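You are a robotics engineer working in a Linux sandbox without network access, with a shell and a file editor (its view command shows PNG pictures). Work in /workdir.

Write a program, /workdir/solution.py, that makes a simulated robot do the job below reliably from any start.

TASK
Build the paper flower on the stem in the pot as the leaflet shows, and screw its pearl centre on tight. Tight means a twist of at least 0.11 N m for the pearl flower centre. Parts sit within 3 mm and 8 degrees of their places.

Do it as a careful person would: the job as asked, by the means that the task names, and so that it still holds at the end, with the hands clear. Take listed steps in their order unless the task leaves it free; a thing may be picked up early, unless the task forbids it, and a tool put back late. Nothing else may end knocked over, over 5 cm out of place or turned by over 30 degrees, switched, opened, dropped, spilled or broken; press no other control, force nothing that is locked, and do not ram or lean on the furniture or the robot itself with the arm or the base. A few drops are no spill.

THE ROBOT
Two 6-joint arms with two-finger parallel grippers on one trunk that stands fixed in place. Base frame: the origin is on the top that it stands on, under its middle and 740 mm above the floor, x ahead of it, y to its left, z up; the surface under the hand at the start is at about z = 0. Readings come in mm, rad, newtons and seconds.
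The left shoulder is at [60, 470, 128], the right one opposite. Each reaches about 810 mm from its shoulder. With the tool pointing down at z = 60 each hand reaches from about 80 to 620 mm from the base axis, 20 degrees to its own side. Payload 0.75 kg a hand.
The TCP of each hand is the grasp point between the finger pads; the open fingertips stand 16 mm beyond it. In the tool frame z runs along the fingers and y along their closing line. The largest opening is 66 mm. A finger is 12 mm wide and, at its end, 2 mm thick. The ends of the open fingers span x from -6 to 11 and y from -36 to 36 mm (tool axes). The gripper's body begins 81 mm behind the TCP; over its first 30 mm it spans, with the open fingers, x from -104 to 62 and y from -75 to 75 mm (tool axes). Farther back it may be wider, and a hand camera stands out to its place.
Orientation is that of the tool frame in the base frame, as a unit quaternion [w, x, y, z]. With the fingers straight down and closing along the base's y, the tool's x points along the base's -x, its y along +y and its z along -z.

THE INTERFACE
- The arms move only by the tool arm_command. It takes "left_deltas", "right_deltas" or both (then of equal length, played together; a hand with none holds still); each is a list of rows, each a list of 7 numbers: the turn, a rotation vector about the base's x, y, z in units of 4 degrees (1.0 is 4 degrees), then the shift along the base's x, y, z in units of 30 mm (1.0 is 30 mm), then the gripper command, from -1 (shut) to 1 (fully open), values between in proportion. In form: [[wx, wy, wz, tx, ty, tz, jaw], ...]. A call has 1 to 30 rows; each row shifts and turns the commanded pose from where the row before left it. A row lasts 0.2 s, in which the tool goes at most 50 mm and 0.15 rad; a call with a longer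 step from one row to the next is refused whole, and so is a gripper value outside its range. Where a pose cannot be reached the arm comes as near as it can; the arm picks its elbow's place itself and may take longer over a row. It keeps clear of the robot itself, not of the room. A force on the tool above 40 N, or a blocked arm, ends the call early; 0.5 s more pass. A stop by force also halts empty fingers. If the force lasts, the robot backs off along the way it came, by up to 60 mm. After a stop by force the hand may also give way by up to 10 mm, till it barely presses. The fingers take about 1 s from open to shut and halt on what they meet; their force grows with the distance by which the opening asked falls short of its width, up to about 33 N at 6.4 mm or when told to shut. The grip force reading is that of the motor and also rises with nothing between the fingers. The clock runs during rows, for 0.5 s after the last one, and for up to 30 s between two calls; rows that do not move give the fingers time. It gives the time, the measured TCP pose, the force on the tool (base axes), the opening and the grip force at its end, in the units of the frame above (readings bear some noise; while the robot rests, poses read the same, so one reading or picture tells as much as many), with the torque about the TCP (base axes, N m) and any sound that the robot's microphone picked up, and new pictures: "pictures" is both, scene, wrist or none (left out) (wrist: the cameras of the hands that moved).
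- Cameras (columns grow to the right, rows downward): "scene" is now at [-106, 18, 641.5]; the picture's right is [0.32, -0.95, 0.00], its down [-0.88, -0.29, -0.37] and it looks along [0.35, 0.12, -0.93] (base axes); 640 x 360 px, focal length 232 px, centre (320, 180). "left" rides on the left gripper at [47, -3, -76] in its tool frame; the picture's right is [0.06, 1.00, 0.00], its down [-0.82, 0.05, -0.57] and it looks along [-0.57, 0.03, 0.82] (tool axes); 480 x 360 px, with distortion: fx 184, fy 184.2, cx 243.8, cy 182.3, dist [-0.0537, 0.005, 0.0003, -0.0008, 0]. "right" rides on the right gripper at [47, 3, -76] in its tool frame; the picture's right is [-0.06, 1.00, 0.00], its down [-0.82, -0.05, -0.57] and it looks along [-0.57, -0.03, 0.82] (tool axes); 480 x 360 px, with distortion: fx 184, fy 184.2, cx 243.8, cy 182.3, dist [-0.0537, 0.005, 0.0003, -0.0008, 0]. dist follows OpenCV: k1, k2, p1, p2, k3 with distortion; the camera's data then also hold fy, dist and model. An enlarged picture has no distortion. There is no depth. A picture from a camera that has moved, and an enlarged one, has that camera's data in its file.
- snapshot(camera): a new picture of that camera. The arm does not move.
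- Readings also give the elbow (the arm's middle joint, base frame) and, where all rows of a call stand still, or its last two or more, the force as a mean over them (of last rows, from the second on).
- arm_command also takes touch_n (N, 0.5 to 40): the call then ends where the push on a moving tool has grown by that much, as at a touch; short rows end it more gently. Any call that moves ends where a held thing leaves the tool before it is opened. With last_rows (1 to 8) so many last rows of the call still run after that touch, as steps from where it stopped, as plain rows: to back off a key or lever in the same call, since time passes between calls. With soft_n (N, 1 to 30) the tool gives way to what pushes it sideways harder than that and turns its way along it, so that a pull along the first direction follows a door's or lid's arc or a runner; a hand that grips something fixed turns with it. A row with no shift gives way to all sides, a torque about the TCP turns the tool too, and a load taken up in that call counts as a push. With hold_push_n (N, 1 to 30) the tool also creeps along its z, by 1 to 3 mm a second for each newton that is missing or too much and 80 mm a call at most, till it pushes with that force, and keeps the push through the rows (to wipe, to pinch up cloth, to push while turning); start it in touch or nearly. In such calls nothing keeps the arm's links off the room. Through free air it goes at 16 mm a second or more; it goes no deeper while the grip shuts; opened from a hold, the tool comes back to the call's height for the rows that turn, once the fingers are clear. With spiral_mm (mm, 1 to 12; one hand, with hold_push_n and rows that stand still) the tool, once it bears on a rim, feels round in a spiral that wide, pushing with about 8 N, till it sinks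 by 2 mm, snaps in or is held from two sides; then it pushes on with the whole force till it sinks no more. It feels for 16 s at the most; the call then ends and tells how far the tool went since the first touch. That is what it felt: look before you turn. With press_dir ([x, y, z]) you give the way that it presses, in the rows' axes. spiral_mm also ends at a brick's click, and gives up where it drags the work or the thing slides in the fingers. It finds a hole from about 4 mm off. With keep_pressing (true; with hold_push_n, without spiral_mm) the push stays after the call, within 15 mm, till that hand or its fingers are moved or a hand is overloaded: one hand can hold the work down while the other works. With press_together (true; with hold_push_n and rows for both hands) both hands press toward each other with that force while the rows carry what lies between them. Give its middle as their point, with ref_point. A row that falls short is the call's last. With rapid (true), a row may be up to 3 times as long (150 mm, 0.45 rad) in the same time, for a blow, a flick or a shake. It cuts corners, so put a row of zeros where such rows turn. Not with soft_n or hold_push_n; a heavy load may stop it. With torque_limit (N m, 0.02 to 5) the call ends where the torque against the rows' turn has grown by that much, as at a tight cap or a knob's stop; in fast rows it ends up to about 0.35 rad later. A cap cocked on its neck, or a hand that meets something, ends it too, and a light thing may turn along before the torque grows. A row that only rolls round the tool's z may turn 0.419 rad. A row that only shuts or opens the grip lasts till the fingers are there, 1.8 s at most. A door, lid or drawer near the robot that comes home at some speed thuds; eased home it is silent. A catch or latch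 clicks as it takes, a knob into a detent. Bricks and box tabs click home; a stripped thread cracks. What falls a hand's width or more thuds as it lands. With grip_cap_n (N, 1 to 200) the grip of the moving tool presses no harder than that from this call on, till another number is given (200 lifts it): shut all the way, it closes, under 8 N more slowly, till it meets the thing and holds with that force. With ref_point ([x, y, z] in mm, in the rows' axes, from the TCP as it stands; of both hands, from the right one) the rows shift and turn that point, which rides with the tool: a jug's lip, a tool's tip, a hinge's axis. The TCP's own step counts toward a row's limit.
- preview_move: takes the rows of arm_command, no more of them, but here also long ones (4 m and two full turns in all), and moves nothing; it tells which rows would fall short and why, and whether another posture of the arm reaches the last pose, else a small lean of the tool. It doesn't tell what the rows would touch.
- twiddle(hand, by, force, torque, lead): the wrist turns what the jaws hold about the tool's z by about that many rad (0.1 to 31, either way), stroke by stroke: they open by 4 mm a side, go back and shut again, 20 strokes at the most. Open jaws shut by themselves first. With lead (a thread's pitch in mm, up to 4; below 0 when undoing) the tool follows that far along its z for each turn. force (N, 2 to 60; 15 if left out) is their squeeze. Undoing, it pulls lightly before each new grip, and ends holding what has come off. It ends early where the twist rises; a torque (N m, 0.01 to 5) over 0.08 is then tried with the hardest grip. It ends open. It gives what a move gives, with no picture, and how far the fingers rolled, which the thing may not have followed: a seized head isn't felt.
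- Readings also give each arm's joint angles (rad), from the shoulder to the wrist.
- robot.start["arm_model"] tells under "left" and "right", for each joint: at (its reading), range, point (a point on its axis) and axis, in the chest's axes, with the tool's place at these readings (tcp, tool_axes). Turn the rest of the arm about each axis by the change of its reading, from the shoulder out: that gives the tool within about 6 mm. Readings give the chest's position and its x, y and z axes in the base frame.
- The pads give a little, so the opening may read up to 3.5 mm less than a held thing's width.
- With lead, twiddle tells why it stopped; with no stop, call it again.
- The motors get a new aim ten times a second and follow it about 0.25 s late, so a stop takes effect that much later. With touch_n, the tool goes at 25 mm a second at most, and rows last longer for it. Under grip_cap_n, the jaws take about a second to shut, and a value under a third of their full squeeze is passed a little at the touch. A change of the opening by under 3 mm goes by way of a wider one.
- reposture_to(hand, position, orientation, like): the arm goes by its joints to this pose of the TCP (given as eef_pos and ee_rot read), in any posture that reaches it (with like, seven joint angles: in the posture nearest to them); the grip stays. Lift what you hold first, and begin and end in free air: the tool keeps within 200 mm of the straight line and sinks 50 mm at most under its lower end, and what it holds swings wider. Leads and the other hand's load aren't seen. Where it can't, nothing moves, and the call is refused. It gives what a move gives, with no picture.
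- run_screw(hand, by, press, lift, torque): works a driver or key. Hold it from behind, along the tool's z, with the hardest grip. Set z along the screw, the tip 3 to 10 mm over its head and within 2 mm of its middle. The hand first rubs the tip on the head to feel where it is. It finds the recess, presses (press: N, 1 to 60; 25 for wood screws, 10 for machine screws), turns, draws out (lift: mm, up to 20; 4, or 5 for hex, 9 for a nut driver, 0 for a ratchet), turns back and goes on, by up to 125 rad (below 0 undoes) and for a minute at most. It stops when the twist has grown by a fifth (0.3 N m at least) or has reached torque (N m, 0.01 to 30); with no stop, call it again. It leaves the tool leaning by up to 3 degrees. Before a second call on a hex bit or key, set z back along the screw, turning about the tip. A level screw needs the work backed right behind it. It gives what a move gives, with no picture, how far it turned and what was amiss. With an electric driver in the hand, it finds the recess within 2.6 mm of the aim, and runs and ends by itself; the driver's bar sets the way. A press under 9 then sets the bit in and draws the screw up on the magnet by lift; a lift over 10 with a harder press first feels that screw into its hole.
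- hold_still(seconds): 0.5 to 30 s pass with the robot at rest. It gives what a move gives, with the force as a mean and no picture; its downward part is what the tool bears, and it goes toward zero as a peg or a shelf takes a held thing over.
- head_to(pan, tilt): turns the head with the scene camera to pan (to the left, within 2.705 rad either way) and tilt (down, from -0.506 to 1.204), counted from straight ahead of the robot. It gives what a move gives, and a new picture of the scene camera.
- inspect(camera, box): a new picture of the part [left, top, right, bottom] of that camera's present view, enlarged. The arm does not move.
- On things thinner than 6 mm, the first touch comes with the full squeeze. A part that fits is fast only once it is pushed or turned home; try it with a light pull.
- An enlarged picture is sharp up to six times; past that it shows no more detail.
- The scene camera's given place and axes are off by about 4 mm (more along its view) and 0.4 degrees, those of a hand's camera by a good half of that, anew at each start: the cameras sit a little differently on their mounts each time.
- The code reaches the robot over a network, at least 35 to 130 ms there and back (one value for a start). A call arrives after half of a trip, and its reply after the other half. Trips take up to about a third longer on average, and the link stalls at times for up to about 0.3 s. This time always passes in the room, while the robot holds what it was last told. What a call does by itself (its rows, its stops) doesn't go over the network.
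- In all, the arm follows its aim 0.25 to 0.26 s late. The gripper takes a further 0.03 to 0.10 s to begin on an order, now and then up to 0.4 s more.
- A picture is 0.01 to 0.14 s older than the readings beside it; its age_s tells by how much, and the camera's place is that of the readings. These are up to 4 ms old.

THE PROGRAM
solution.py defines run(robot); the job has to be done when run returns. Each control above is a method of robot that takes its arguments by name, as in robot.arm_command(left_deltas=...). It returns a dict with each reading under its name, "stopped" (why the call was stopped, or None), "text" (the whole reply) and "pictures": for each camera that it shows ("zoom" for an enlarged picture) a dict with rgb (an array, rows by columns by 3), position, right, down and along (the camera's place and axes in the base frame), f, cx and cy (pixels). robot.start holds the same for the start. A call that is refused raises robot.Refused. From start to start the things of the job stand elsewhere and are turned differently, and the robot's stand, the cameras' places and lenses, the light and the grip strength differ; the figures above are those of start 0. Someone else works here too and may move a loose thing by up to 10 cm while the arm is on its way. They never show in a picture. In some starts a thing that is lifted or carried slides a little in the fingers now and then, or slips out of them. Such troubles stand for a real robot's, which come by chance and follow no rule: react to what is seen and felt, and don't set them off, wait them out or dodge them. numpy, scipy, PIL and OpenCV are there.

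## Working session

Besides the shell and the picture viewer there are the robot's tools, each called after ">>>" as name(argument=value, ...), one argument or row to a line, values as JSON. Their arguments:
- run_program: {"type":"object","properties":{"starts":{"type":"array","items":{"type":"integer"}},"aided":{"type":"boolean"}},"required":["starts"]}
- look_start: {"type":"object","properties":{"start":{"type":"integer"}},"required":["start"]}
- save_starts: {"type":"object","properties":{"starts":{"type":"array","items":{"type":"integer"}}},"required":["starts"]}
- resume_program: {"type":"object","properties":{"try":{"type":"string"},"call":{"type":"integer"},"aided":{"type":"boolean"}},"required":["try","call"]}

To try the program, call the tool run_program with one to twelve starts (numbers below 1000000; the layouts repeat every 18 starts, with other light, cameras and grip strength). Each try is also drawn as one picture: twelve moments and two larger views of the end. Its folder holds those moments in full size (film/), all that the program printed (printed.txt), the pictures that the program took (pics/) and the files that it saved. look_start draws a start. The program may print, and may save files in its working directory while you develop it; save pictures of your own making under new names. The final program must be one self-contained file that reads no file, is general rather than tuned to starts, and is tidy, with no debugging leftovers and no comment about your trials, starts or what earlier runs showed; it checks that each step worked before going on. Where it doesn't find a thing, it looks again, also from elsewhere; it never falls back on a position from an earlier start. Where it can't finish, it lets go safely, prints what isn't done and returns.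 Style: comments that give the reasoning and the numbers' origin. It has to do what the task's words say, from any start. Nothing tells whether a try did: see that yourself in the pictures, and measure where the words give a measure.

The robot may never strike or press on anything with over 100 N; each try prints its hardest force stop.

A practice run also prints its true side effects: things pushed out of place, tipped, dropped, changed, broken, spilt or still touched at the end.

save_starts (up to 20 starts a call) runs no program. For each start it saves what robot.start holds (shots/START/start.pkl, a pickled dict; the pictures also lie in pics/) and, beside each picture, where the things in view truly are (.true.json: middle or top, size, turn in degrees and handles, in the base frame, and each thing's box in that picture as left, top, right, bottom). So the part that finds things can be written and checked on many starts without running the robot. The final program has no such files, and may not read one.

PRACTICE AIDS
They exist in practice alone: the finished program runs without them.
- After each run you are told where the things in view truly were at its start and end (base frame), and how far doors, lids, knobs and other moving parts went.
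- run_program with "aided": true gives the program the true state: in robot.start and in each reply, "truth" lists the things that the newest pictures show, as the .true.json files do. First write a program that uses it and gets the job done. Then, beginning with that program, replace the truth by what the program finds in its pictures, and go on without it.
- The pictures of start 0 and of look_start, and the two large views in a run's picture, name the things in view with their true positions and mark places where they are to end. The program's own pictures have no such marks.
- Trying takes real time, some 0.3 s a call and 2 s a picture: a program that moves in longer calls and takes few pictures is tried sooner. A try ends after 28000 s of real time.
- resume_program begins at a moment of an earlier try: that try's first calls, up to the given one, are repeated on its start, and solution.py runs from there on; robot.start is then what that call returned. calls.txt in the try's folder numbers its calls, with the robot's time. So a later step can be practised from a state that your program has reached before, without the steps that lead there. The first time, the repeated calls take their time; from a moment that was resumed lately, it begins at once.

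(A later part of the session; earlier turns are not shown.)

View /workdir/m_end.png

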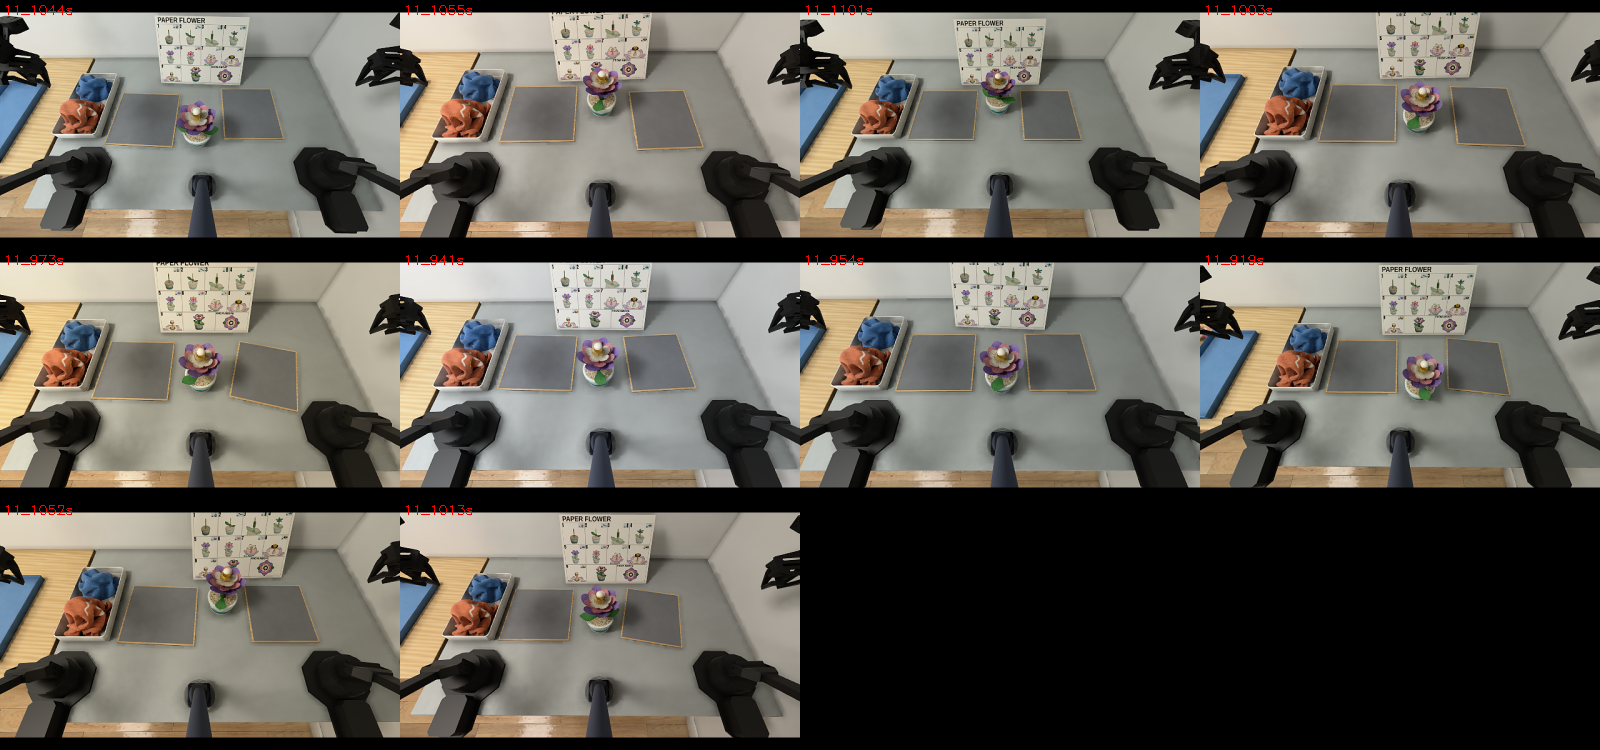

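View /workdir/m_zoom.png

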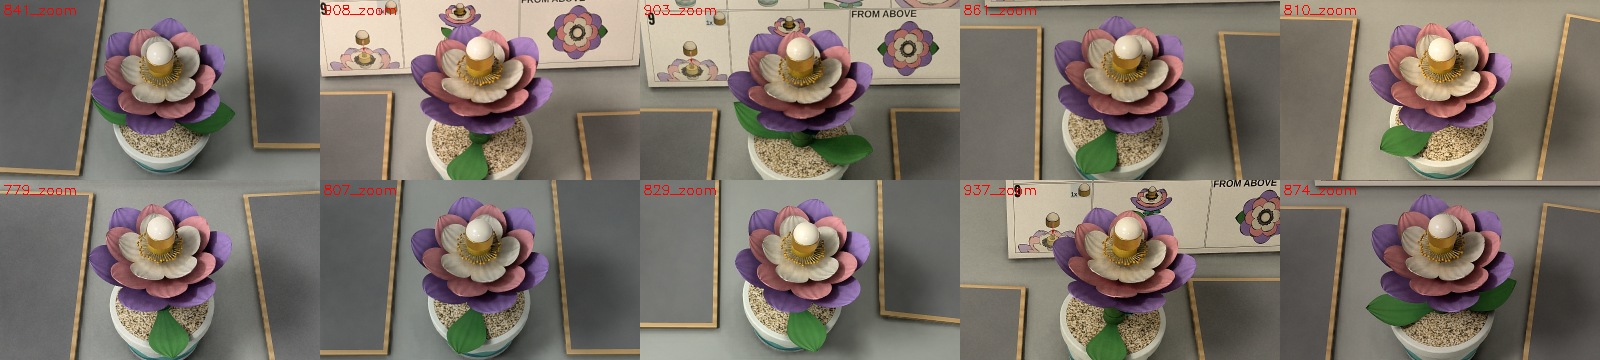

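```bash
cd /workdir && cat src/30_motion.py
```

```text
# ------------------------------------------------------------------------------------------------
# Moving the arms
# ------------------------------------------------------------------------------------------------

class Setback(Exception):
    """A step did not work. The caller looks again and retries, or gives up."""


FULL_OPENING = 66.0
EASE = 6.0  # the open fingers stand so far off a hub
# The hand without its fingers as balls (x, y, z, radius in tool axes), read off side views of it:
# rail, camera, bracket, motor, wrist.
HAND_BALLS = np.array([[2, y, -86, 22] for y in (-60, -30, 0, 30, 60)]
                      + [[52, 0, -83, 12], [33, 0, -88, 10], [-89, 0, -116, 30], [-55, 0, -122, 22],
                         [-10, 0, -115, 30], [0, 0, -160, 38], [0, 0, -200, 40]], float)
# One finger; y counts outward from its pad.
FINGER_BALLS = np.array([[3, 1, 11, 5], [3, 4, 0, 10], [3, 9, -20, 17], [3, 14, -46, 27]], float)
STIFFNESS = np.array([250, 250, 280, 60, 90, 10]) * 1e3  # N mm per rad of each joint, measured by pressing on the bench
FLOWER = ("pot and stem", "leaves and petals")  # its two entries among the room's things
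NO_LOAD = np.zeros((0, 4))
NO_WAY = -999.0  # the clearance, or the merit, of a posture that will not do
# What is fixed to the bench, as upright cylinders (x, y, radius, bottom, top): the foot, clamp and
# leaning pole of the head's mast, and the arms' feet with the berth that the robot itself gives them.
FIXTURES = np.array([[0, 0, 52, 0, 25], [0, 0, 40, 0, 95]]
                    + [[-0.25 * z + 10, 0, 32, z, z + 60] for z in range(60, 660, 60)]
                    + [[60, y, 104, 0, 210] for y in (-470, 470)], float)
# Boxes (low corner, high corner): the back and side walls; and, with y counted from the middle of the
# left board, the neighbour's end of the bench with its tray of shirts.
WALLS = np.array([[[735, -999, 0], [999, 999, 999]], [[-999, -999, 0], [999, -640, 999]]], float)
NEIGHBOUR = np.array([[[195, 170, 0], [600, 999, 50]], [[205, 185, 0], [600, 999, 130]]], float)
LEAFLET_SIZE = (420, 297)  # A3
LEAFLET_STAND = shift(z=8) @ turn(1, 30 * DEG)  # its easel, seen from the middle of the lower edge


def tip_corners(opening):
    """The ends of the two pads, in tool axes."""
    return list(itertools.product((-2, 9), (-opening / 2, opening / 2), FINGERTIPS[2:]))


def box_gap(points, low, high):
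    """Distance of each point from a box; below 0 inside it."""
    beyond = np.maximum(low - points, points - high)
    return norm(np.maximum(beyond, 0), axis=-1) + np.minimum(beyond.max(-1), 0)


class Room:
    """What the arms have to keep clear of."""

    def __init__(self):
        self.boxes = WALLS
        self.leaflet = None
        self.things = {}  # upright cylinders for each thing
        self.arms = {}

    @property
    def stem(self):
        return self.things[FLOWER[0]][0, :2]

    def gap(self, balls, ignore=()):
        """Least distance between a set of balls and all things and arms that are not to be ignored."""
        points = balls[..., :3]
        gap = np.min([box_gap(points, *box) for box in self.boxes], 0)
        if self.leaflet is not None:
            half, height = LEAFLET_SIZE[0] / 2, LEAFLET_SIZE[1]
            gap = np.minimum(gap, box_gap(apply(inverse(self.leaflet), points), [0, -half, -8], [200, half, height]))
        for x, y, radius, bottom, top in np.concatenate(
                [FIXTURES] + [shape for thing, shape in self.things.items() if thing not in ignore]):
            aside = np.hypot(points[..., 0] - x, points[..., 1] - y) - radius
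            above = np.maximum(points[..., 2] - top, bottom - points[..., 2])
            gap = np.minimum(gap, np.where((aside > 0) & (above > 0), np.hypot(aside, above), np.maximum(aside, above)))
        for other in self.arms.values():
            if other.hand not in ignore:
                for *centre, radius in other.balls(other.q, FULL_OPENING):
                    gap = np.minimum(gap, norm(points - centre, axis=-1) - radius - 10)
        return (gap - balls[..., 3]).min(-1)


class Arm:
    """One arm, steered by its joints so that their friction can be allowed for."""

    def __init__(self, robot, hand, calibration, room):
        self.robot, self.hand, self.calibration, self.room = robot, hand, calibration, room
        self.chain = calibration.chains[hand]
        self.side = np.sign(self.chain.shoulder[1])
        self.opening = FULL_OPENING  # as last ordered
        self.held, self.hold = None, None  # the part in the fingers, and its pose in tool axes
        self.mishaps = []  # postures in which something has gone wrong
        self.berth = 121.0  # the robot refuses to aim a fingertip within 118 mm of the middle of the arm's foot
        self.note(robot.start)
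        self.aim = self.q - np.mean(self.dead_band(self.q), 0)  # where the motors are taken to be aiming
        self.aim_weight = 2  # how many moves' worth of evidence there is for that
        room.arms[hand] = self

    def note(self, reply):
        self.q = read_joints(self.hand, reply)
        self.width = reply[self.hand + "_gripper_width"]
        self.roll_torque = -self.chain.forward(self.q)[:3, 2] @ reply[self.hand + "_wrist_torque"]  # of the last joint

    @property
    def tool(self):
        return self.calibration.true_tool(self.hand, self.q)

    @property
    def load(self):
        """Balls of what is held, in tool axes."""
        return self.held.balls_at(self.hold) if self.held else NO_LOAD

    def joints_for(self, tool):
        return self.calibration.joints_for(self.hand, tool)

    def dead_band(self, q):
        """Reading minus aim of each joint after turning up, and after turning down (measured by
        stepping each to and fro). In between, friction holds the joint."""
        low = np.zeros(np.shape(q)) + [-3.3, -5.3, -5.4, -3.3, -2.7, -3.7]
        high = np.zeros(np.shape(q)) + [2.8, 14.1, 5.5, 3.3, 5.7, 3.7]
        low[..., 1:3] += [28, 7] * self.chain.levers(q)  # sag and friction grow with the load
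        high[..., 1:3] += [85, 25] * self.chain.levers(q)
        return low / 1000, high / 1000

    def balls(self, q, opening, load=None):
        """Fingers, hand, forearm, upper arm and load as balls in the base frame."""
        fingers = (FINGER_BALLS + [0, opening / 2, 0, 0])[:, None] * [[1, 1, 1, 1], [1, -1, 1, 1]]
        local = np.concatenate([fingers.reshape(-1, 4), HAND_BALLS, self.load if load is None else load])
        elbow, wrist, _ = self.chain.links(q)
        links = [wrist + (elbow - wrist) * share for share in (0.15, 0.3, 0.5, 0.75, 1)] + [self.chain.corner(q)]
        centres = np.concatenate([np.stack(links, -2),
                                  apply(self.calibration.true_tool(self.hand, q), local[:, :3])], -2)
        radii = np.broadcast_to(np.r_[36, 34, 30, 34, 42, 42, local[:, 3]], centres.shape[:-1])
        return np.concatenate([centres, radii[..., None]], -1)

    def way_out(self, tool, opening):
        """The shift that this pose needs for the fingertips, where the motors take them to be, to keep their berth."""
        tips = apply(self.chain.forward(self.joints_for(tool)), tip_corners(opening))
        tips = (tips - self.chain.shoulder) * [1, 1, 0]
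        return unit(tips.mean(-2)) * np.maximum(self.berth - norm(tips, axis=-1).min(-1, keepdims=True), 0)

    def reserve(self, q):
        """How far (rad) the posture is from a joint's end, a straight elbow or a straight wrist."""
        ends = np.minimum(q - self.chain.limits[:, 0], self.chain.limits[:, 1] - q).min(-1)
        return np.min([ends - 0.04, q[..., 2] - self.chain.crank - 0.3, q[..., 4] - 0.3], 0)

    def gap(self, q, opening=None, load=None, ignore=(), floor=True):
        """Least distance (mm) of the arm from the room and from itself.
        Without floor, the fingertips and the load may come down to the bench."""
        balls = self.balls(q, max(self.opening, self.width) if opening is None else opening, load)
        body = balls[..., 10:14 + len(HAND_BALLS), :]  # from the fingers' roots to the wrist
        low = balls if floor else body
        gap = np.minimum(self.room.gap(balls, (self.hand, *ignore)), (low[..., 2] - low[..., 3]).min(-1) - BOARD_TOP)
        for k in range(3):
            apart = norm(body[..., :-3, :3] - balls[..., k:k + 1, :3], axis=-1) - body[..., :-3, 3]
            gap = np.minimum(gap, 3 * (apart.min(-1) - balls[..., k, 3]))  # known well, so it counts threefold
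        return gap

    def clearance(self, q, *conditions):
        """The same, but far below 0 for a posture that is out of reach."""
        return np.where(self.reserve(q) > 0, self.gap(q, *conditions), NO_WAY)

    def follow(self, path, leave=()):
        """Play joint waypoints, one a row. A joint that is to turn is aimed at the edge of its dead band,
        any other at the middle, where it stays put. The joints listed in leave keep their aims."""
        held, sense, aims = self.q.copy(), np.zeros(6), [self.aim]
        for q in np.clip(path, *(self.chain.limits + [0.015, -0.015]).T):
            turning = (abs(q - held) > 0.001) | ((q - held) * sense > 0)
            sense = np.where(turning, np.sign(q - held), sense)
            held = np.where(turning, q, held)
            low, high = self.dead_band(held)
            aim = held - (low + high) / 2 + sense * (high - low) / 2
            aim[list(leave)] = self.aim[list(leave)]
            aims += list(self.spaced(aims[-1], aim, 48, 0.145))  # a row may be 50 mm and 0.15 rad long
        return self.play(aims[1:] + aims[-1:])  # the arm needs a row more to get there

    def rest(self):
        """Take the pull off all joints, so that the arm does not creep on."""
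        self.follow([self.q])

    def play(self, aims):
        """Send the motors through these aims. Tells why they were stopped on the way, if they were."""
        for first in range(0, len(aims), 30):
            part = np.array([self.aim, *aims[first:first + 30]])
            poses = self.chain.forward(part)
            rows = np.c_[rotvec(poses[1:] @ inverse(poses[:-1])) / (4 * DEG), np.diff(poses[:, :3, 3], axis=0) / 30,
                         np.full(len(part) - 1, 2 * self.opening / FULL_OPENING - 1)]
            reply = self.robot.arm_command(**{self.hand + "_deltas": rows.tolist()})
            self.note(reply)
            self.aim = part[-1]
            if reply["stopped"] or "as far as the arm can" in reply["text"]:
                self.lose_aim()
                if norm((self.tool[:3, 3] - self.chain.shoulder)[:2]) < self.berth + 30:
                    self.berth += 2  # stopped next to its foot: keep farther off from now on
                return reply["stopped"] or "it cannot go that far"
        return None

    def lose_aim(self):
        """The robot has set the aim by itself, to where the arm was."""
        self.aim, self.aim_weight = self.q - np.clip(0, *self.dead_band(self.q)), 0.3

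    def mend_aim(self, before):
        """After a free move, each joint that turned shows where the motors are really aiming. Stick-slip scatters
        that by 4 mrad, so it is averaged: over few moves where the arm is nearly straight, since there
        a millimetre's drift of the aim is worth 10 mrad at the elbow."""
        low, high = self.dead_band(self.q)
        lag, turned = self.q - self.aim, self.q - before
        expected = np.where(turned > 0.003, low, np.where(turned < -0.003, high, np.clip(lag, low, high)))
        memory = 3 if self.q[2] - self.chain.crank < 0.9 else 15
        self.aim_weight = min(self.aim_weight + 1, memory) if abs(lag - expected).max() < 0.05 else 1.3
        self.aim = self.aim + (lag - expected) / self.aim_weight

    def spaced(self, start, end, stride, angle):
        """Waypoints after start, so close that the tool moves by stride (mm) and angle at most."""
        poses = self.chain.forward(np.linspace(start, end, 9))
        need = max(norm(np.diff(poses[:, :3, 3], axis=0), axis=1).max() / stride,
                   norm(rotvec(poses[1:] @ inverse(poses[:-1])), axis=1).max() / angle,
                   abs(end - start).max() / 8 / 0.15)
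        return np.linspace(start, end, int(need * 8) + 2)[1:]

    def free_move(self, path):
        """Follow a path on which nothing should be met."""
        before = self.q if len(path) < 3 else path[-3]
        stop = self.follow(path)
        if stop:
            raise Setback(f"the {self.hand} arm was stopped: {stop}")
        self.mend_aim(before if len(path) < 3 else before + self.q - path[-1])

    def glide(self, tool, stride=12.0):
        """Move the tool on a straight line, by stride (mm) a row."""
        start = self.tool
        count = int(max(norm((tool - start)[:3, 3]) / stride, norm(rotvec(tool @ inverse(start))) / 0.08)) + 1
        path = self.joints_for(np.array([between(start, tool, (k + 1) / count) for k in range(count)]))
        if self.reserve(path).min() < min(self.reserve(self.q), 0) - 0.12:
            raise Setback(f"the {self.hand} arm cannot reach that far")
        self.free_move(path)
        self.rest()

    def way_up(self, height, aside):
        """Waypoints that lift the tool to that height, or as far as it stays clear, going aside in the first 36 mm.
        Where the arm is too short for that, the hand tips back as the shoulder lifts it."""
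        lifts = np.arange(0, max(height - self.tool[2, 3], 1), 12.0)
        moves, path = np.outer(lifts, UP) + np.outer(np.minimum(lifts / 36, 1), aside), [self.q]
        for q, step in zip(self.joints_for(shift(*moves[1:].T) @ self.tool), np.diff(moves, axis=0)):
            reaches = self.reserve(q) > min(self.reserve(path[-1]), 0)
            path.append(q if reaches else path[-1] + self.steer(FINGERTIPS, path[-1], step))
        over_stem = norm(self.tool[:2, 3] - self.room.stem) < 40
        gaps = self.gap(np.array(path), ignore=FLOWER if over_stem else (), floor=False)
        # It has to draw away from what it touches at first, and to keep 4 mm from all else.
        least = np.minimum(gaps[0] + lifts / 6, np.clip(gaps[0], 0, 8)) - 4
        return np.array(path)[np.logical_and.accumulate(gaps >= least)][1:]

    def rise(self, height):
        """Straight up if that is free, else out from under the flower."""
        away = unit(np.r_[self.tool[:2, 3] - self.room.stem, 0])
        asides = (apply(turn(2, angle), away) * distance for distance in range(0, 81, 16) for angle in (0, -0.8, 0.8))
        path = max((self.way_up(height, aside) for aside in asides), key=len)
        if len(path):
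            self.free_move(path)

    def rates(self, point, q):
        """How fast a point of the tool moves with each joint (mm per rad)."""
        places = apply(self.calibration.true_tool(self.hand, q + np.eye(7, 6) * 1e-3), point)
        return (places[:6] - places[6]) * 1e3

    @property
    def strain(self):
        """How far each joint's aim lies beyond what friction accounts for: it presses on something."""
        low, high = self.dead_band(self.q)
        return self.aim - np.clip(self.aim, self.q - high, self.q - low)

    def steer(self, point, q, step):
        """Turns of the joints that move a point of the tool by that step. The shoulder sets its height. The two
        light wrist joints steer it: they stick least, and on their short lever a slip counts least."""
        turns = np.zeros(6)
        turns[[1, 3, 4]] = np.linalg.solve(self.rates(point, q)[[1, 3, 4]].T, step)
        return turns

    def nudge(self, point, step):
        """Move a point of the tool a little or, where it is held back, press that much harder."""
        turns = self.strain + self.steer(point, self.q, step)
        turns[1] *= step[2] != 0
        self.follow([self.q + turns], leave=(0, 2, 5))

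    def settle(self, point, target, tolerance):
        """Bring a point of the tool over the target."""
        for _ in range(8):
            miss = (target - apply(self.tool, point)) * [1, 1, 0]
            if norm(miss) < tolerance:
                break
            self.nudge(point, 0.8 * miss)

    def feed(self, point, target, force):
        """Lower a point of the tool to the target in small steps, steering it back onto the plumb line each time:
        on a chamfer the soft wrist would swerve and jam. Gives up at about that force (N).
        Tells whether it got there."""
        stalls = 0
        for _ in range(40):
            miss = target - apply(self.tool, point)
            stalled = -self.strain[1] * STIFFNESS[1] / self.rates(point, self.q)[1, 2] > force
            stalls += stalled
            if miss[2] > -0.5 or stalls > 3:
                break
            self.nudge(point, np.r_[np.clip(miss[:2], -1.5, 1.5), -0.1 if stalled else max(miss[2], -2)])
        return miss[2] > -0.5

    def route(self, goal):
        """Corners of a clear way through joint space: direct, or by one or two postures in between."""
        ends = np.array([self.q, goal])
        margins = np.minimum(self.gap(ends) - 2, 20)
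        places = self.chain.forward(ends)[:, :3, 3]

        def clear(a, b):
            # 20 mm are kept, except next to an end that itself has less.
            path = np.linspace(a, b, 28, axis=-2)
            away = norm(self.chain.forward(path)[..., None, :3, 3] - places, axis=-1)
            return (self.gap(path) > np.minimum((margins + away / 6).min(-1), 20)).all(-1)

        def length(a, b):
            return norm((a - b) * [3, 3, 2, 1, 1, 0.7], axis=-1)

        if clear(*ends):
            return [goal]
        random = np.random.default_rng(0)
        vias = (self.q + (goal - self.q) * random.uniform(-0.1, 1.1, (1500, 6)) + random.uniform(0.1, 1, (1500, 1))
                * random.normal([0, -0.4, 0, 0, 0, 0], [0.3, 0.3, 0.4, 0.3, 0.4, 0.3], (1500, 6)))
        vias = vias[self.clearance(vias) > 20]
        vias = vias[np.argsort(length(self.q, vias) + length(vias, goal))]
        firsts, seconds = [], []
        for batch in np.array_split(vias, 30):
            there, back = clear(self.q, batch), clear(batch, goal)
            if (there & back).any():
                return [batch[there & back][0], goal]
            firsts, seconds = firsts + list(batch[there][:2]), seconds + list(batch[back][:2])
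            if len(firsts) > 5 and len(seconds) > 5:
                pairs = np.array(list(itertools.product(firsts[-6:], seconds[-6:])))
                pairs = pairs[clear(pairs[:, 0], pairs[:, 1])]
                if len(pairs):
                    return [*pairs[0], goal]
        raise Setback(f"no clear way for the {self.hand} arm")

    def travel(self, goal):
        """Go to a posture by a clear way."""
        for _ in range(3):
            corners = [self.q] + self.route(goal)
            path = np.concatenate([self.spaced(a, b, 35, 0.125) for a, b in zip(corners, corners[1:])])
            self.free_move(path)
            if abs(self.q - goal).max() < 0.03:
                return
        raise Setback(f"the {self.hand} arm does not get to its goal")

    def park(self):
        """Up and out to its own side, where the arm hides nothing from the head. A load stays over the bench."""
        goal = self.chain.solve(shift(250, (300 if self.held else 480) * self.side, 300) @ turn(1, 165 * DEG))
        if abs(self.q - goal).max() > 0.1:
            self.travel(goal)

    def set_opening(self, opening):
        self.opening = opening
        rows = [[0.0] * 6 + [2 * opening / FULL_OPENING - 1]] * 2
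        self.note(self.robot.arm_command(**{self.hand + "_deltas": rows}))

    def release(self):
        self.set_opening(self.held.breadth(self.hold) + 2 * EASE)
        self.held = None

    @property
    def grips(self):
        return -4.5 < self.width - self.held.breadth(self.hold) < 2.5  # the pads give by up to 3.5 mm

    def check_grip(self):
        if not self.grips:
            raise Setback(f"the {self.held.name} is not in the fingers")


class Eyes:
    """Takes pictures."""

    def __init__(self, robot, calibration, room):
        self.robot, self.calibration, self.room = robot, calibration, room
        self.wide = {camera: View(picture, camera, calibration) for camera, picture in robot.start["pictures"].items()}

    def turn_head(self, pan, tilt):
        picture = self.robot.head_to(pan=pan, tilt=tilt)["pictures"]["scene"]
        self.wide["scene"] = View(picture, "scene", self.calibration)
        return self.wide["scene"]

    def snapshot(self, camera):
        self.wide[camera] = View(self.robot.snapshot(camera=camera)["pictures"][camera], camera, self.calibration)
        return self.wide[camera]

    def zoom(self, camera, points):
        """An enlarged picture that holds these points."""
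        wide = self.wide[camera]
        if camera == "scene":
            pose = self.calibration.camera_poses([wide])[0]
        else:
            pose = self.room.arms[camera].tool @ self.calibration.mount(camera)
        pixels = np.clip(wide.project(points, pose), 0, wide.size)
        size = wide.size * np.clip((np.ptp(pixels, axis=0) / wide.size).max(), 1 / 6, 0.95)  # sharp up to six times
        corner = np.clip((pixels.min(0) + pixels.max(0) - size) / 2, 0, wide.size - size)
        box = np.round(np.r_[corner, corner + size]).astype(int).tolist()
        return View(self.robot.inspect(camera=camera, box=box)["pictures"]["zoom"], camera, self.calibration)

    def zoom_on(self, camera, centre, radius):
        return self.zoom(camera, centre + np.r_[circle(radius, 0, 12), [UP * radius, -UP * radius]])
```

```bash
cd /workdir && cat src/60_job.py
```

```text
# ------------------------------------------------------------------------------------------------
# Taking parts up and setting them down
# ------------------------------------------------------------------------------------------------

PINCH = np.array([2.5, 0, 16])  # the point of the fingers' ends through which a held part's axis runs
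HEADINGS = np.arange(60) * 6 * DEG  # 6 degrees divide the symmetry of every part
HOVER = STEM_TOP + 30  # parts are carried at this height, above all that can be moved
CRAMPED = 190.0  # within this distance of the stem, the flower may be in a hand's way

Grip = namedtuple("Grip", "arm hold")  # hold: the part's pose in tool axes


def hold_of(part, lean, spin):
    """The part's pose in the hand. With a lean of 26 degrees the hand's camera looks down its hole."""
    low_corner = {SLEEVE: 28.0, PEARL: 3.0}.get(part, 1.0)  # a hub is held all the way down to its petals
    pinch = PINCH if lean else FINGERTIPS  # held straight, the part lies on the axis of the last joint
    return shift(*pinch) @ turn(1, np.pi - lean) @ turn(2, spin) @ shift(z=-low_corner - 4.5 * abs(np.sin(lean)))


def holds_of(part, lean):
    """All holds with that lean. The pearl is taken by two of its flats."""
    return hold_of(part, lean, HEADINGS[::5] if part is PEARL else HEADINGS)


def tool_round(part, pose, grip, height=0.0):
    """The tool's pose at that height over its grip on the part, or as near to that as the robot allows."""
    tool = shift(z=height) @ pose @ inverse(grip.hold)
    return shift(*grip.arm.way_out(tool, 2 * part.radius)) @ tool


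def best_of(choices, trouble):
    """Of tuples that begin with a merit, the rest of the best."""
    merit, *choice = max(choices, key=lambda choice: choice[0], default=[NO_WAY])
    if merit < NO_WAY / 2:
        raise Setback(trouble)
    return choice


def merits(arm, tools, part, ignore):
    """Millimetres of clearance up to 25, and up to 10 more for room in the joints; under 4 mm will not do.
    Each mishap in a like posture takes up to 10 off, so that the next attempt is made another way."""
    q = arm.joints_for(tools)
    gap = arm.clearance(q, 2 * (part.radius + EASE), NO_LOAD, (*HANDS, *ignore), False)
    merit = np.minimum(gap, 25) + 25 * np.minimum(arm.reserve(q), 0.4) - abs(q[..., 5]) / 2
    mishaps = sum(np.exp(-2 * norm(q - posture, axis=-1)) for posture in arm.mishaps)
    return np.where(gap > 4, merit - 10 * mishaps, NO_WAY)


class Handling:
    """Both arms and the cameras, at work on loose parts."""

    def __init__(self, robot):
        self.calibration, self.room = Calibration(robot.start), Room()
        self.arms = [Arm(robot, hand, self.calibration, self.room) for hand in HANDS]
        self.eyes = Eyes(robot, self.calibration, self.room)
        self.survey = Survey(self.eyes, self.calibration, self.room)

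    def bench_merits(self, arm, part, tools):
        """How well the hand can come down to these poses, with both fingertips level and above the bench."""
        ignore = (part, FLOWER[1]) if self.survey.places[part][2] > SOIL_TOP else (part,)  # and what it lies on
        merit = np.min([merits(arm, shift(z=z) @ tools, part, ignore) for z in (0, 30, 70)], 0)
        opening = 2 * (part.radius + EASE)
        corners = apply(tools, tip_corners(opening))
        too_low = np.maximum(self.calibration.floor(corners, 1.0) - corners[..., 2], 0).max(-1)
        return merit - 5 * too_low - norm(arm.way_out(tools, opening), axis=-1) - 20 * abs(tools[..., 2, 1])

    def reach(self, part, pose, grip, views=()):
        """Bring the open fingers round the part, and give its pose. There are two looks on the way down,
        at the angle of the grasp, so that what errors are left cancel."""
        arm, hold = grip
        arm.opening = FULL_OPENING
        above = max(STEM_TOP - seat_of(part), 32) if part in self.survey.stack else 70
        arm.travel(arm.joints_for(tool_round(part, pose, grip, above)))
        for height, radius in ((22, part.span + 20), (4 * isinstance(part, Ring), 30)):
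            view = self.eyes.zoom_on(arm.hand, apply(pose, part.middle), radius)
            views = (view, *views)
            if part is PEARL and tilt_of(pose) < FALLEN:
                near = fit = sight_pearl(view, pose, 12)
            else:
                near = recognise(view, part, [pose], 12, [0.03, 0.03, 0.1, 3, 3, 3])
                fit = fit_outline(views, part, near.pose, LOOSE)
            if (near.quality + fit.quality) / 2 < SURE:
                raise Setback(f"the {part.name} is not where it was")
            spin = yaw_of(inverse(pose) @ fit.pose)  # as far as the part looks the same, the hand need not follow that
            pose = fit.pose @ turn(2, wrap(spin, 2 * np.pi / part.fold) - spin)
            arm.opening = min(part.breadth(hold) + 2 * EASE + height, FULL_OPENING)
            arm.glide(tool_round(part, pose, grip, height), 4 + height / 3)
        return pose

    def grasp(self, part, pose, grip):
        """Go the last millimetres, as far as a touch of 3 N lets the fingers sink, and shut them."""
        arm, tool = grip.arm, tool_round(part, pose, grip)
        target = apply(tool, PINCH)
        miss = apply(arm.tool, PINCH) - target
        if norm(miss[:2]) > 4 or miss[2] < -3:
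            arm.glide(tool, 4)
        for _ in range(2):  # steering a leaning hand also lifts it a little
            arm.feed(PINCH, target + UP, 3)
            arm.settle(PINCH, target, 0.8)
        hold = inverse(arm.tool) @ pose
        hold[1, 3] -= apply(hold, part.middle)[1]  # the fingers centre it
        arm.held, arm.hold = part, hold
        arm.set_opening(0)
        arm.check_grip()

    def pick(self, part, sighting, grip):
        """Take a loose part, and lift it to the height at which it is carried."""
        pose = self.reach(part, sighting.pose, grip, [sighting.view])
        if isinstance(part, Ring):  # next to the hub, its petals let the fingers go deepest
            grip.arm.set_opening(part.breadth(grip.hold) + 4)
        self.grasp(part, pose, grip)
        del self.room.things[part]
        self.survey.handled.add(part)
        grip.arm.rise(HOVER)
        grip.arm.check_grip()

    def free_spots(self, part, arm, hold):
        """Upright poses on even ground, well away from the flower and in the head's sight, with their merits.
        The best lie 400 mm from the shoulder that is nearer to the pot."""
        spots = np.array(list(itertools.product(range(130, 500, 40), range(-400, 400, 40), [0.0])))
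        spots[:, 2] = self.calibration.floor(spots, 20)
        even = spots[:, 2] == self.calibration.floor(spots, -20)
        spots = spots[even & (norm(spots - self.survey.pot, axis=1) > CRAMPED)]
        to_head = unit(self.eyes.wide["scene"].eye - spots)
        sight_lines = spots[:, None] + to_head[:, None] * np.arange(0, 300, 30)[:, None]
        spots = spots[self.room.gap(np.insert(sight_lines, 3, part.span, -1), (part, *HANDS)) > 20]
        poses = (shift(*spots.T)[:, None] @ turn(2, HEADINGS[::5])).reshape(-1, 4, 4)
        if hold[2, 2] > -0.25:
            # Taken upside down, it can only be turned past its edge, and left to topple from there.
            # Taken square from the side, it can only be laid down again.
            height, lean = (part.span + 9, 115 * DEG) if hold[2, 2] > 0.5 else (part.radius, np.pi)
            poses = poses @ shift(z=height) @ turn(1, lean) @ shift(*-apply(hold, part.middle)) @ hold
        shoulder = min((other.chain.shoulder for other in self.arms), key=lambda point: norm(point - self.survey.pot))
        detour = abs(norm(poses[:, :3, 3] - shoulder, axis=1) - 400)
        return zip(self.bench_merits(arm, part, poses @ inverse(hold)) - detour / 20, poses)

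    def put_down(self, arm):
        """Lower the held part onto a free spot till it touches, and let it go."""
        part = arm.held
        pose, = best_of(self.free_spots(part, arm, arm.hold), f"there is no room to put the {part.name} down")
        tool = pose @ inverse(arm.hold)
        arm.travel(arm.joints_for(shift(z=50) @ tool))
        arm.glide(shift(z=10) @ tool, 6)
        arm.feed(PINCH, apply(tool, PINCH) - UP, 3)
        arm.release()
        self.survey.note_part(part, pose)
        arm.rise(120)

    def bench_grips(self, part, pose):
        """Ways (merit, grip, the part's pose) to take a part so that it can be stood up. One that lies on its side is
        taken with the fingertips below its middle and the hand leaning halfway or, as a last resort, from above.
        The sleeve may stand on either end."""
        fallen, upturned = tilt_of(pose) > FALLEN, tilt_of(pose) > np.pi - FALLEN
        poses = [pose, pose @ shift(z=part.height) @ turn(0, np.pi)] if fallen and part is SLEEVE else [pose]
        leans = (-132, -135, -138) if upturned else (-90, -60, -45, -30, 35, 48) if fallen else range(-54, 43, 6)
        for arm, lean, either in itertools.product(self.arms, leans, poses):
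            holds = shift(z=-5 * fallen) @ holds_of(part, lean * DEG)
            if part.breadth(holds[0]) < FULL_OPENING - EASE:
                merit = self.bench_merits(arm, part, either @ inverse(holds))
                yield merit.max() - 60 * (lean == -90), Grip(arm, holds[merit.argmax()]), either

    def set_aside(self, part, sighting):
        """Stand a part upright in a free spot."""
        choices = [(merit + max((spot[0] for spot in self.free_spots(part, *grip)), default=NO_WAY), grip, pose)
                   for merit, grip, pose in self.bench_grips(part, sighting.pose) if merit > NO_WAY / 2]
        grip, pose = best_of(choices, f"no hand can take the {part.name} as it lies")
        self.pick(part, sighting._replace(pose=pose), grip)
        self.put_down(grip.arm)
        self.survey.stand_back()

    def make_room(self, ring):
        """Set aside the parts that no hand could well get at once this wide ring is on the stem."""
        survey = self.survey
        for part in PARTS[PARTS.index(ring) + 1:]:
            if part in survey.places and norm(survey.places[part] - survey.pot) < CRAMPED:
                sighting, best = survey.find_part(part), []
                for coming in ([ring], []):
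                    survey.note_pot(survey.pot, coming)
                    best.append(max((way[0] for way in self.bench_grips(part, sighting.pose)), default=NO_WAY))
                if best[0] < min(best[1] - 3, 20):
                    self.set_aside(part, sighting)

    def insist(self, arm, sighting):
        """A held part that does not show as it should is put down before it falls."""
        part = arm.held
        if sighting.quality < SURE:
            arm.rise(HOVER + 30)
            self.put_down(arm)
            raise Setback(f"the {part.name} has shifted in the fingers")

    def sight_held(self, arm):
        """The part's pose in the hand as it is now: it may have slid."""
        arm.rest()
        arm.check_grip()
        part, pose = arm.held, arm.tool @ arm.hold
        view = self.eyes.zoom_on(arm.hand, apply(pose, UP * part.height), part.radius + (8 if part is PEARL else 5))
        hub = sight_pearl(view, pose, 8) if part is PEARL else sight_hub(view, part, pose)
        self.insist(arm, hub)
        arm.hold = inverse(arm.tool) @ hub.pose
        return hub

    def sight_petals(self, arm):
        """A held ring may also have turned in the fingers, or tipped."""
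        pose = arm.tool @ arm.hold
        view = self.eyes.zoom_on(arm.hand, pose[:3, 3], arm.held.span + 10)
        guesses = list(pose @ turn(2, np.arange(-21, 22, 3) * DEG))
        petals = recognise(view, Covered(arm.held), guesses, 2, [0.01, 0.01, 0.2, 0.3, 0.3, 1])
        self.insist(arm, petals)
        arm.hold = arm.hold @ turn(2, yaw_of(inverse(pose) @ petals.pose))


# ------------------------------------------------------------------------------------------------
# Putting parts on the stem
# ------------------------------------------------------------------------------------------------

# Turn of each ring's first petal from the first leaf, as the leaflet's steps and its view from above show.
TURNS = {CALYX: 59 * DEG, PURPLE: 30 * DEG, PINK: 0.0, WHITE: 0.0}
LEANS = np.array([26, 32, 18, 38]) * DEG  # of the hand against a held part's axis, best first
SLEEVE_LEANS = np.array([26, 29, 23]) * DEG  # beyond these, the camera does not see through its long hole
PEARL_LEANS = np.array([0, -10, -18, -26, -34, -42]) * DEG  # the farther the pot, the more the hand has to lean


class Threading(Handling):
    """Each part is aimed by the camera of the hand that holds it, so the errors of the readings drop out."""

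    def __init__(self, robot):
        super().__init__(robot)
        self.offsets = {hand: np.zeros(3) for hand in HANDS}  # where each hand saw the stem, less where the head did

    def stem_for(self, arm):
        """The foot of the stem's axis, as this hand has to aim for it."""
        return self.survey.pot + self.offsets[arm.hand]

    def yaws_for(self, part):
        """All the ways in which the part may be turned on the stem."""
        if part in TURNS:
            return self.survey.leaf_yaw + TURNS[part] + np.arange(part.fold) * 2 * np.pi / part.fold
        return HEADINGS[::2]

    def tool_for(self, arm, yaw, z):
        """The tool's pose with its part on the stem's axis."""
        return shift(*self.stem_for(arm) + UP * z) @ turn(2, yaw) @ inverse(arm.hold)

    def stem_merits(self, arm, part, holds):
        """For each hold and each yaw that the leaflet allows, how well the arm can thread the part."""
        tools = shift(*self.stem_for(arm)) @ turn(2, self.yaws_for(part)) @ inverse(holds)[..., None, :, :]
        heights = (HOVER, seat_of(part) + 10)
        return np.min([merits(arm, shift(z=z) @ tools, part, (*FLOWER, part)) for z in heights], 0)

    def choose_grip(self, part, pose, least):
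        """The best grip for both picking a part up and threading it; None if it lacks the least merit."""
        choices = []
        leans, cost = {PEARL: (PEARL_LEANS, 20), SLEEVE: (SLEEVE_LEANS, 100)}.get(part, (LEANS, 50))
        for arm, lean in itertools.product(self.arms, leans):
            holds = holds_of(part, lean)
            merit = self.bench_merits(arm, part, pose @ inverse(holds)) + self.stem_merits(arm, part, holds).max(1)
            choices.append((merit.max() - cost * abs(lean - leans[0]), Grip(arm, holds[merit.argmax()])))
        merit, grip = max(choices, key=lambda choice: choice[0])
        return grip if merit > least and tilt_of(pose) < FALLEN else None

    def fetch(self, part):
        """The arm that holds the part, picking it up if need be. If it lies awkwardly, it is first set aside."""
        for arm in self.arms:
            if arm.held is part:
                return arm
        for least_merit in (30, 0, 0):
            sighting = self.survey.find_part(part)
            grip = self.choose_grip(part, sighting.pose, least_merit)
            if grip:
                self.pick(part, sighting, grip)
                return grip.arm
            self.set_aside(part, sighting)
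        raise Setback(f"no hand can take the {part.name} to the stem")

    def bring_to_stem(self, arm):
        """Carry the held part over the stem. Gives the yaw at which it is to go on."""
        yaw, = best_of(zip(self.stem_merits(arm, arm.held, arm.hold), self.yaws_for(arm.held)),
                       f"the {arm.hand} hand does not reach the stem with this hold")
        arm.travel(arm.joints_for(self.tool_for(arm, yaw, HOVER)))
        arm.check_grip()
        return yaw

    def thread_on(self, arm, yaw):
        """Aim through the hole at the stem's end, and feed the part onto it."""
        part = arm.held
        self.sight_held(arm)
        if part in TURNS:
            self.sight_petals(arm)
        for _ in range(4):
            arm.glide(self.tool_for(arm, yaw, STEM_TOP + 8), 4)
            for tolerance in (1.0, 0.6):
                hub = self.sight_held(arm)
                foot = sight_tip(hub.view, part, hub.pose, self.survey.thread, self.stem_for(arm))
                if foot is None:
                    raise Setback(f"the stem does not show through the {part.name}")
                self.offsets[arm.hand][:2] = (foot - self.survey.pot)[:2]
                arm.settle(arm.hold[:3, 3], foot, tolerance)
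            if arm.feed(arm.hold[:3, 3], foot + UP * (STEM_TOP - 9), 7):
                return
        raise Setback(f"the {part.name} does not go onto the stem")

    def let_down(self, arm, yaw):
        """Lead the part down to its seat, or as far as the stem's end stays clear of the hand's camera."""
        lowest = STEM_TOP + 15 - norm(arm.hold[:3, 3] - self.calibration.mount(arm.hand)[:3, 3])
        height = max(seat_of(arm.held) + 2, lowest)
        arm.glide(self.tool_for(arm, yaw, height), 6)
        arm.feed(arm.hold[:3, 3], self.stem_for(arm) + UP * (height + 2), 3)  # a ring that falls far would spin
        arm.release()

    def misturn(self, part, pose):
        """How far a ring on the stem is turned from what the leaflet shows."""
        return wrap(yaw_of(pose) - self.yaws_for(part)[0], 2 * np.pi / part.fold)

    def align(self, part, pose):
        """Take the topmost ring again, and turn it as the leaflet shows. It is held high on its hub:
        fingers that press on its petals would drag the rings below it round."""
        goal, choices = pose @ turn(2, -self.misturn(part, pose)), []
        poses = np.array([pose, goal, shift(z=HOVER - seat_of(part)) @ pose])[:, None]
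        for arm, lean in itertools.product(self.arms, LEANS):
            holds = holds_of(part, lean) @ shift(z=-5)
            merit = merits(arm, poses @ inverse(holds), part, FLOWER).min(0)
            choices.append((merit.max() - 50 * abs(lean - LEANS[0]), Grip(arm, holds[merit.argmax()])))
        grip, = best_of(choices, f"no hand can turn the {part.name}")
        pose = self.reach(part, pose, grip)
        self.offsets[grip.arm.hand][:2] = (pose[:3, 3] - self.survey.pot)[:2]
        self.grasp(part, upright(part, pose), grip)
        self.let_down(grip.arm, yaw_of(goal))

    def sight_stem_end(self, arm, yaw):
        """The pearl has no hole to look through, so the hand looks past it on either side."""
        foot, views = self.stem_for(arm), []
        over = arm.joints_for(self.tool_for(arm, yaw, HOVER))
        for swing in (-0.05, 0.05):  # only the turret moves, so the two places are known well
            arm.free_move([over + np.eye(6)[0] * swing])
            arm.rest()
            views.append(self.eyes.zoom_on(arm.hand, foot + Thread.middle, 18))
        hub = triangulate(views, foot + UP * seat_of(PEARL), STAMENS.radius - 0.3, 9)  # the middle of its chamfer
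        above = hub.pose[:3, 3] + UP * 11.8  # so far the stem stands out beyond that
        tip = triangulate(views, above, STEM_FLAT, 1.5)
        if hub.quality < 0.35 or max(hub.quality, tip.quality) < SURE:
            raise Setback("the stem's end is not where it was")
        self.offsets[arm.hand] = (tip.pose[:3, 3] if tip.quality > SURE else above) - UP * STEM_TOP - self.survey.pot

    def start_pearl(self, arm, yaw):
        """In its hole, the stem's end goes 4 mm deep before the thread begins."""
        for _ in range(4):
            self.sight_stem_end(arm, yaw)
            self.sight_held(arm)
            arm.glide(self.tool_for(arm, yaw, STEM_TOP + 20))
            arm.glide(self.tool_for(arm, yaw, STEM_TOP + 7), 4)
            arm.settle(arm.hold[:3, 3], self.stem_for(arm), 0.5)
            arm.feed(arm.hold[:3, 3], self.stem_for(arm) + UP * (STEM_TOP - 7), 5)
            if (arm.tool @ arm.hold)[2, 3] - self.stem_for(arm)[2] < STEM_TOP - 2.2:
                return
            arm.glide(self.tool_for(arm, yaw, HOVER))
        raise Setback("the pearl does not go onto the stem")
```

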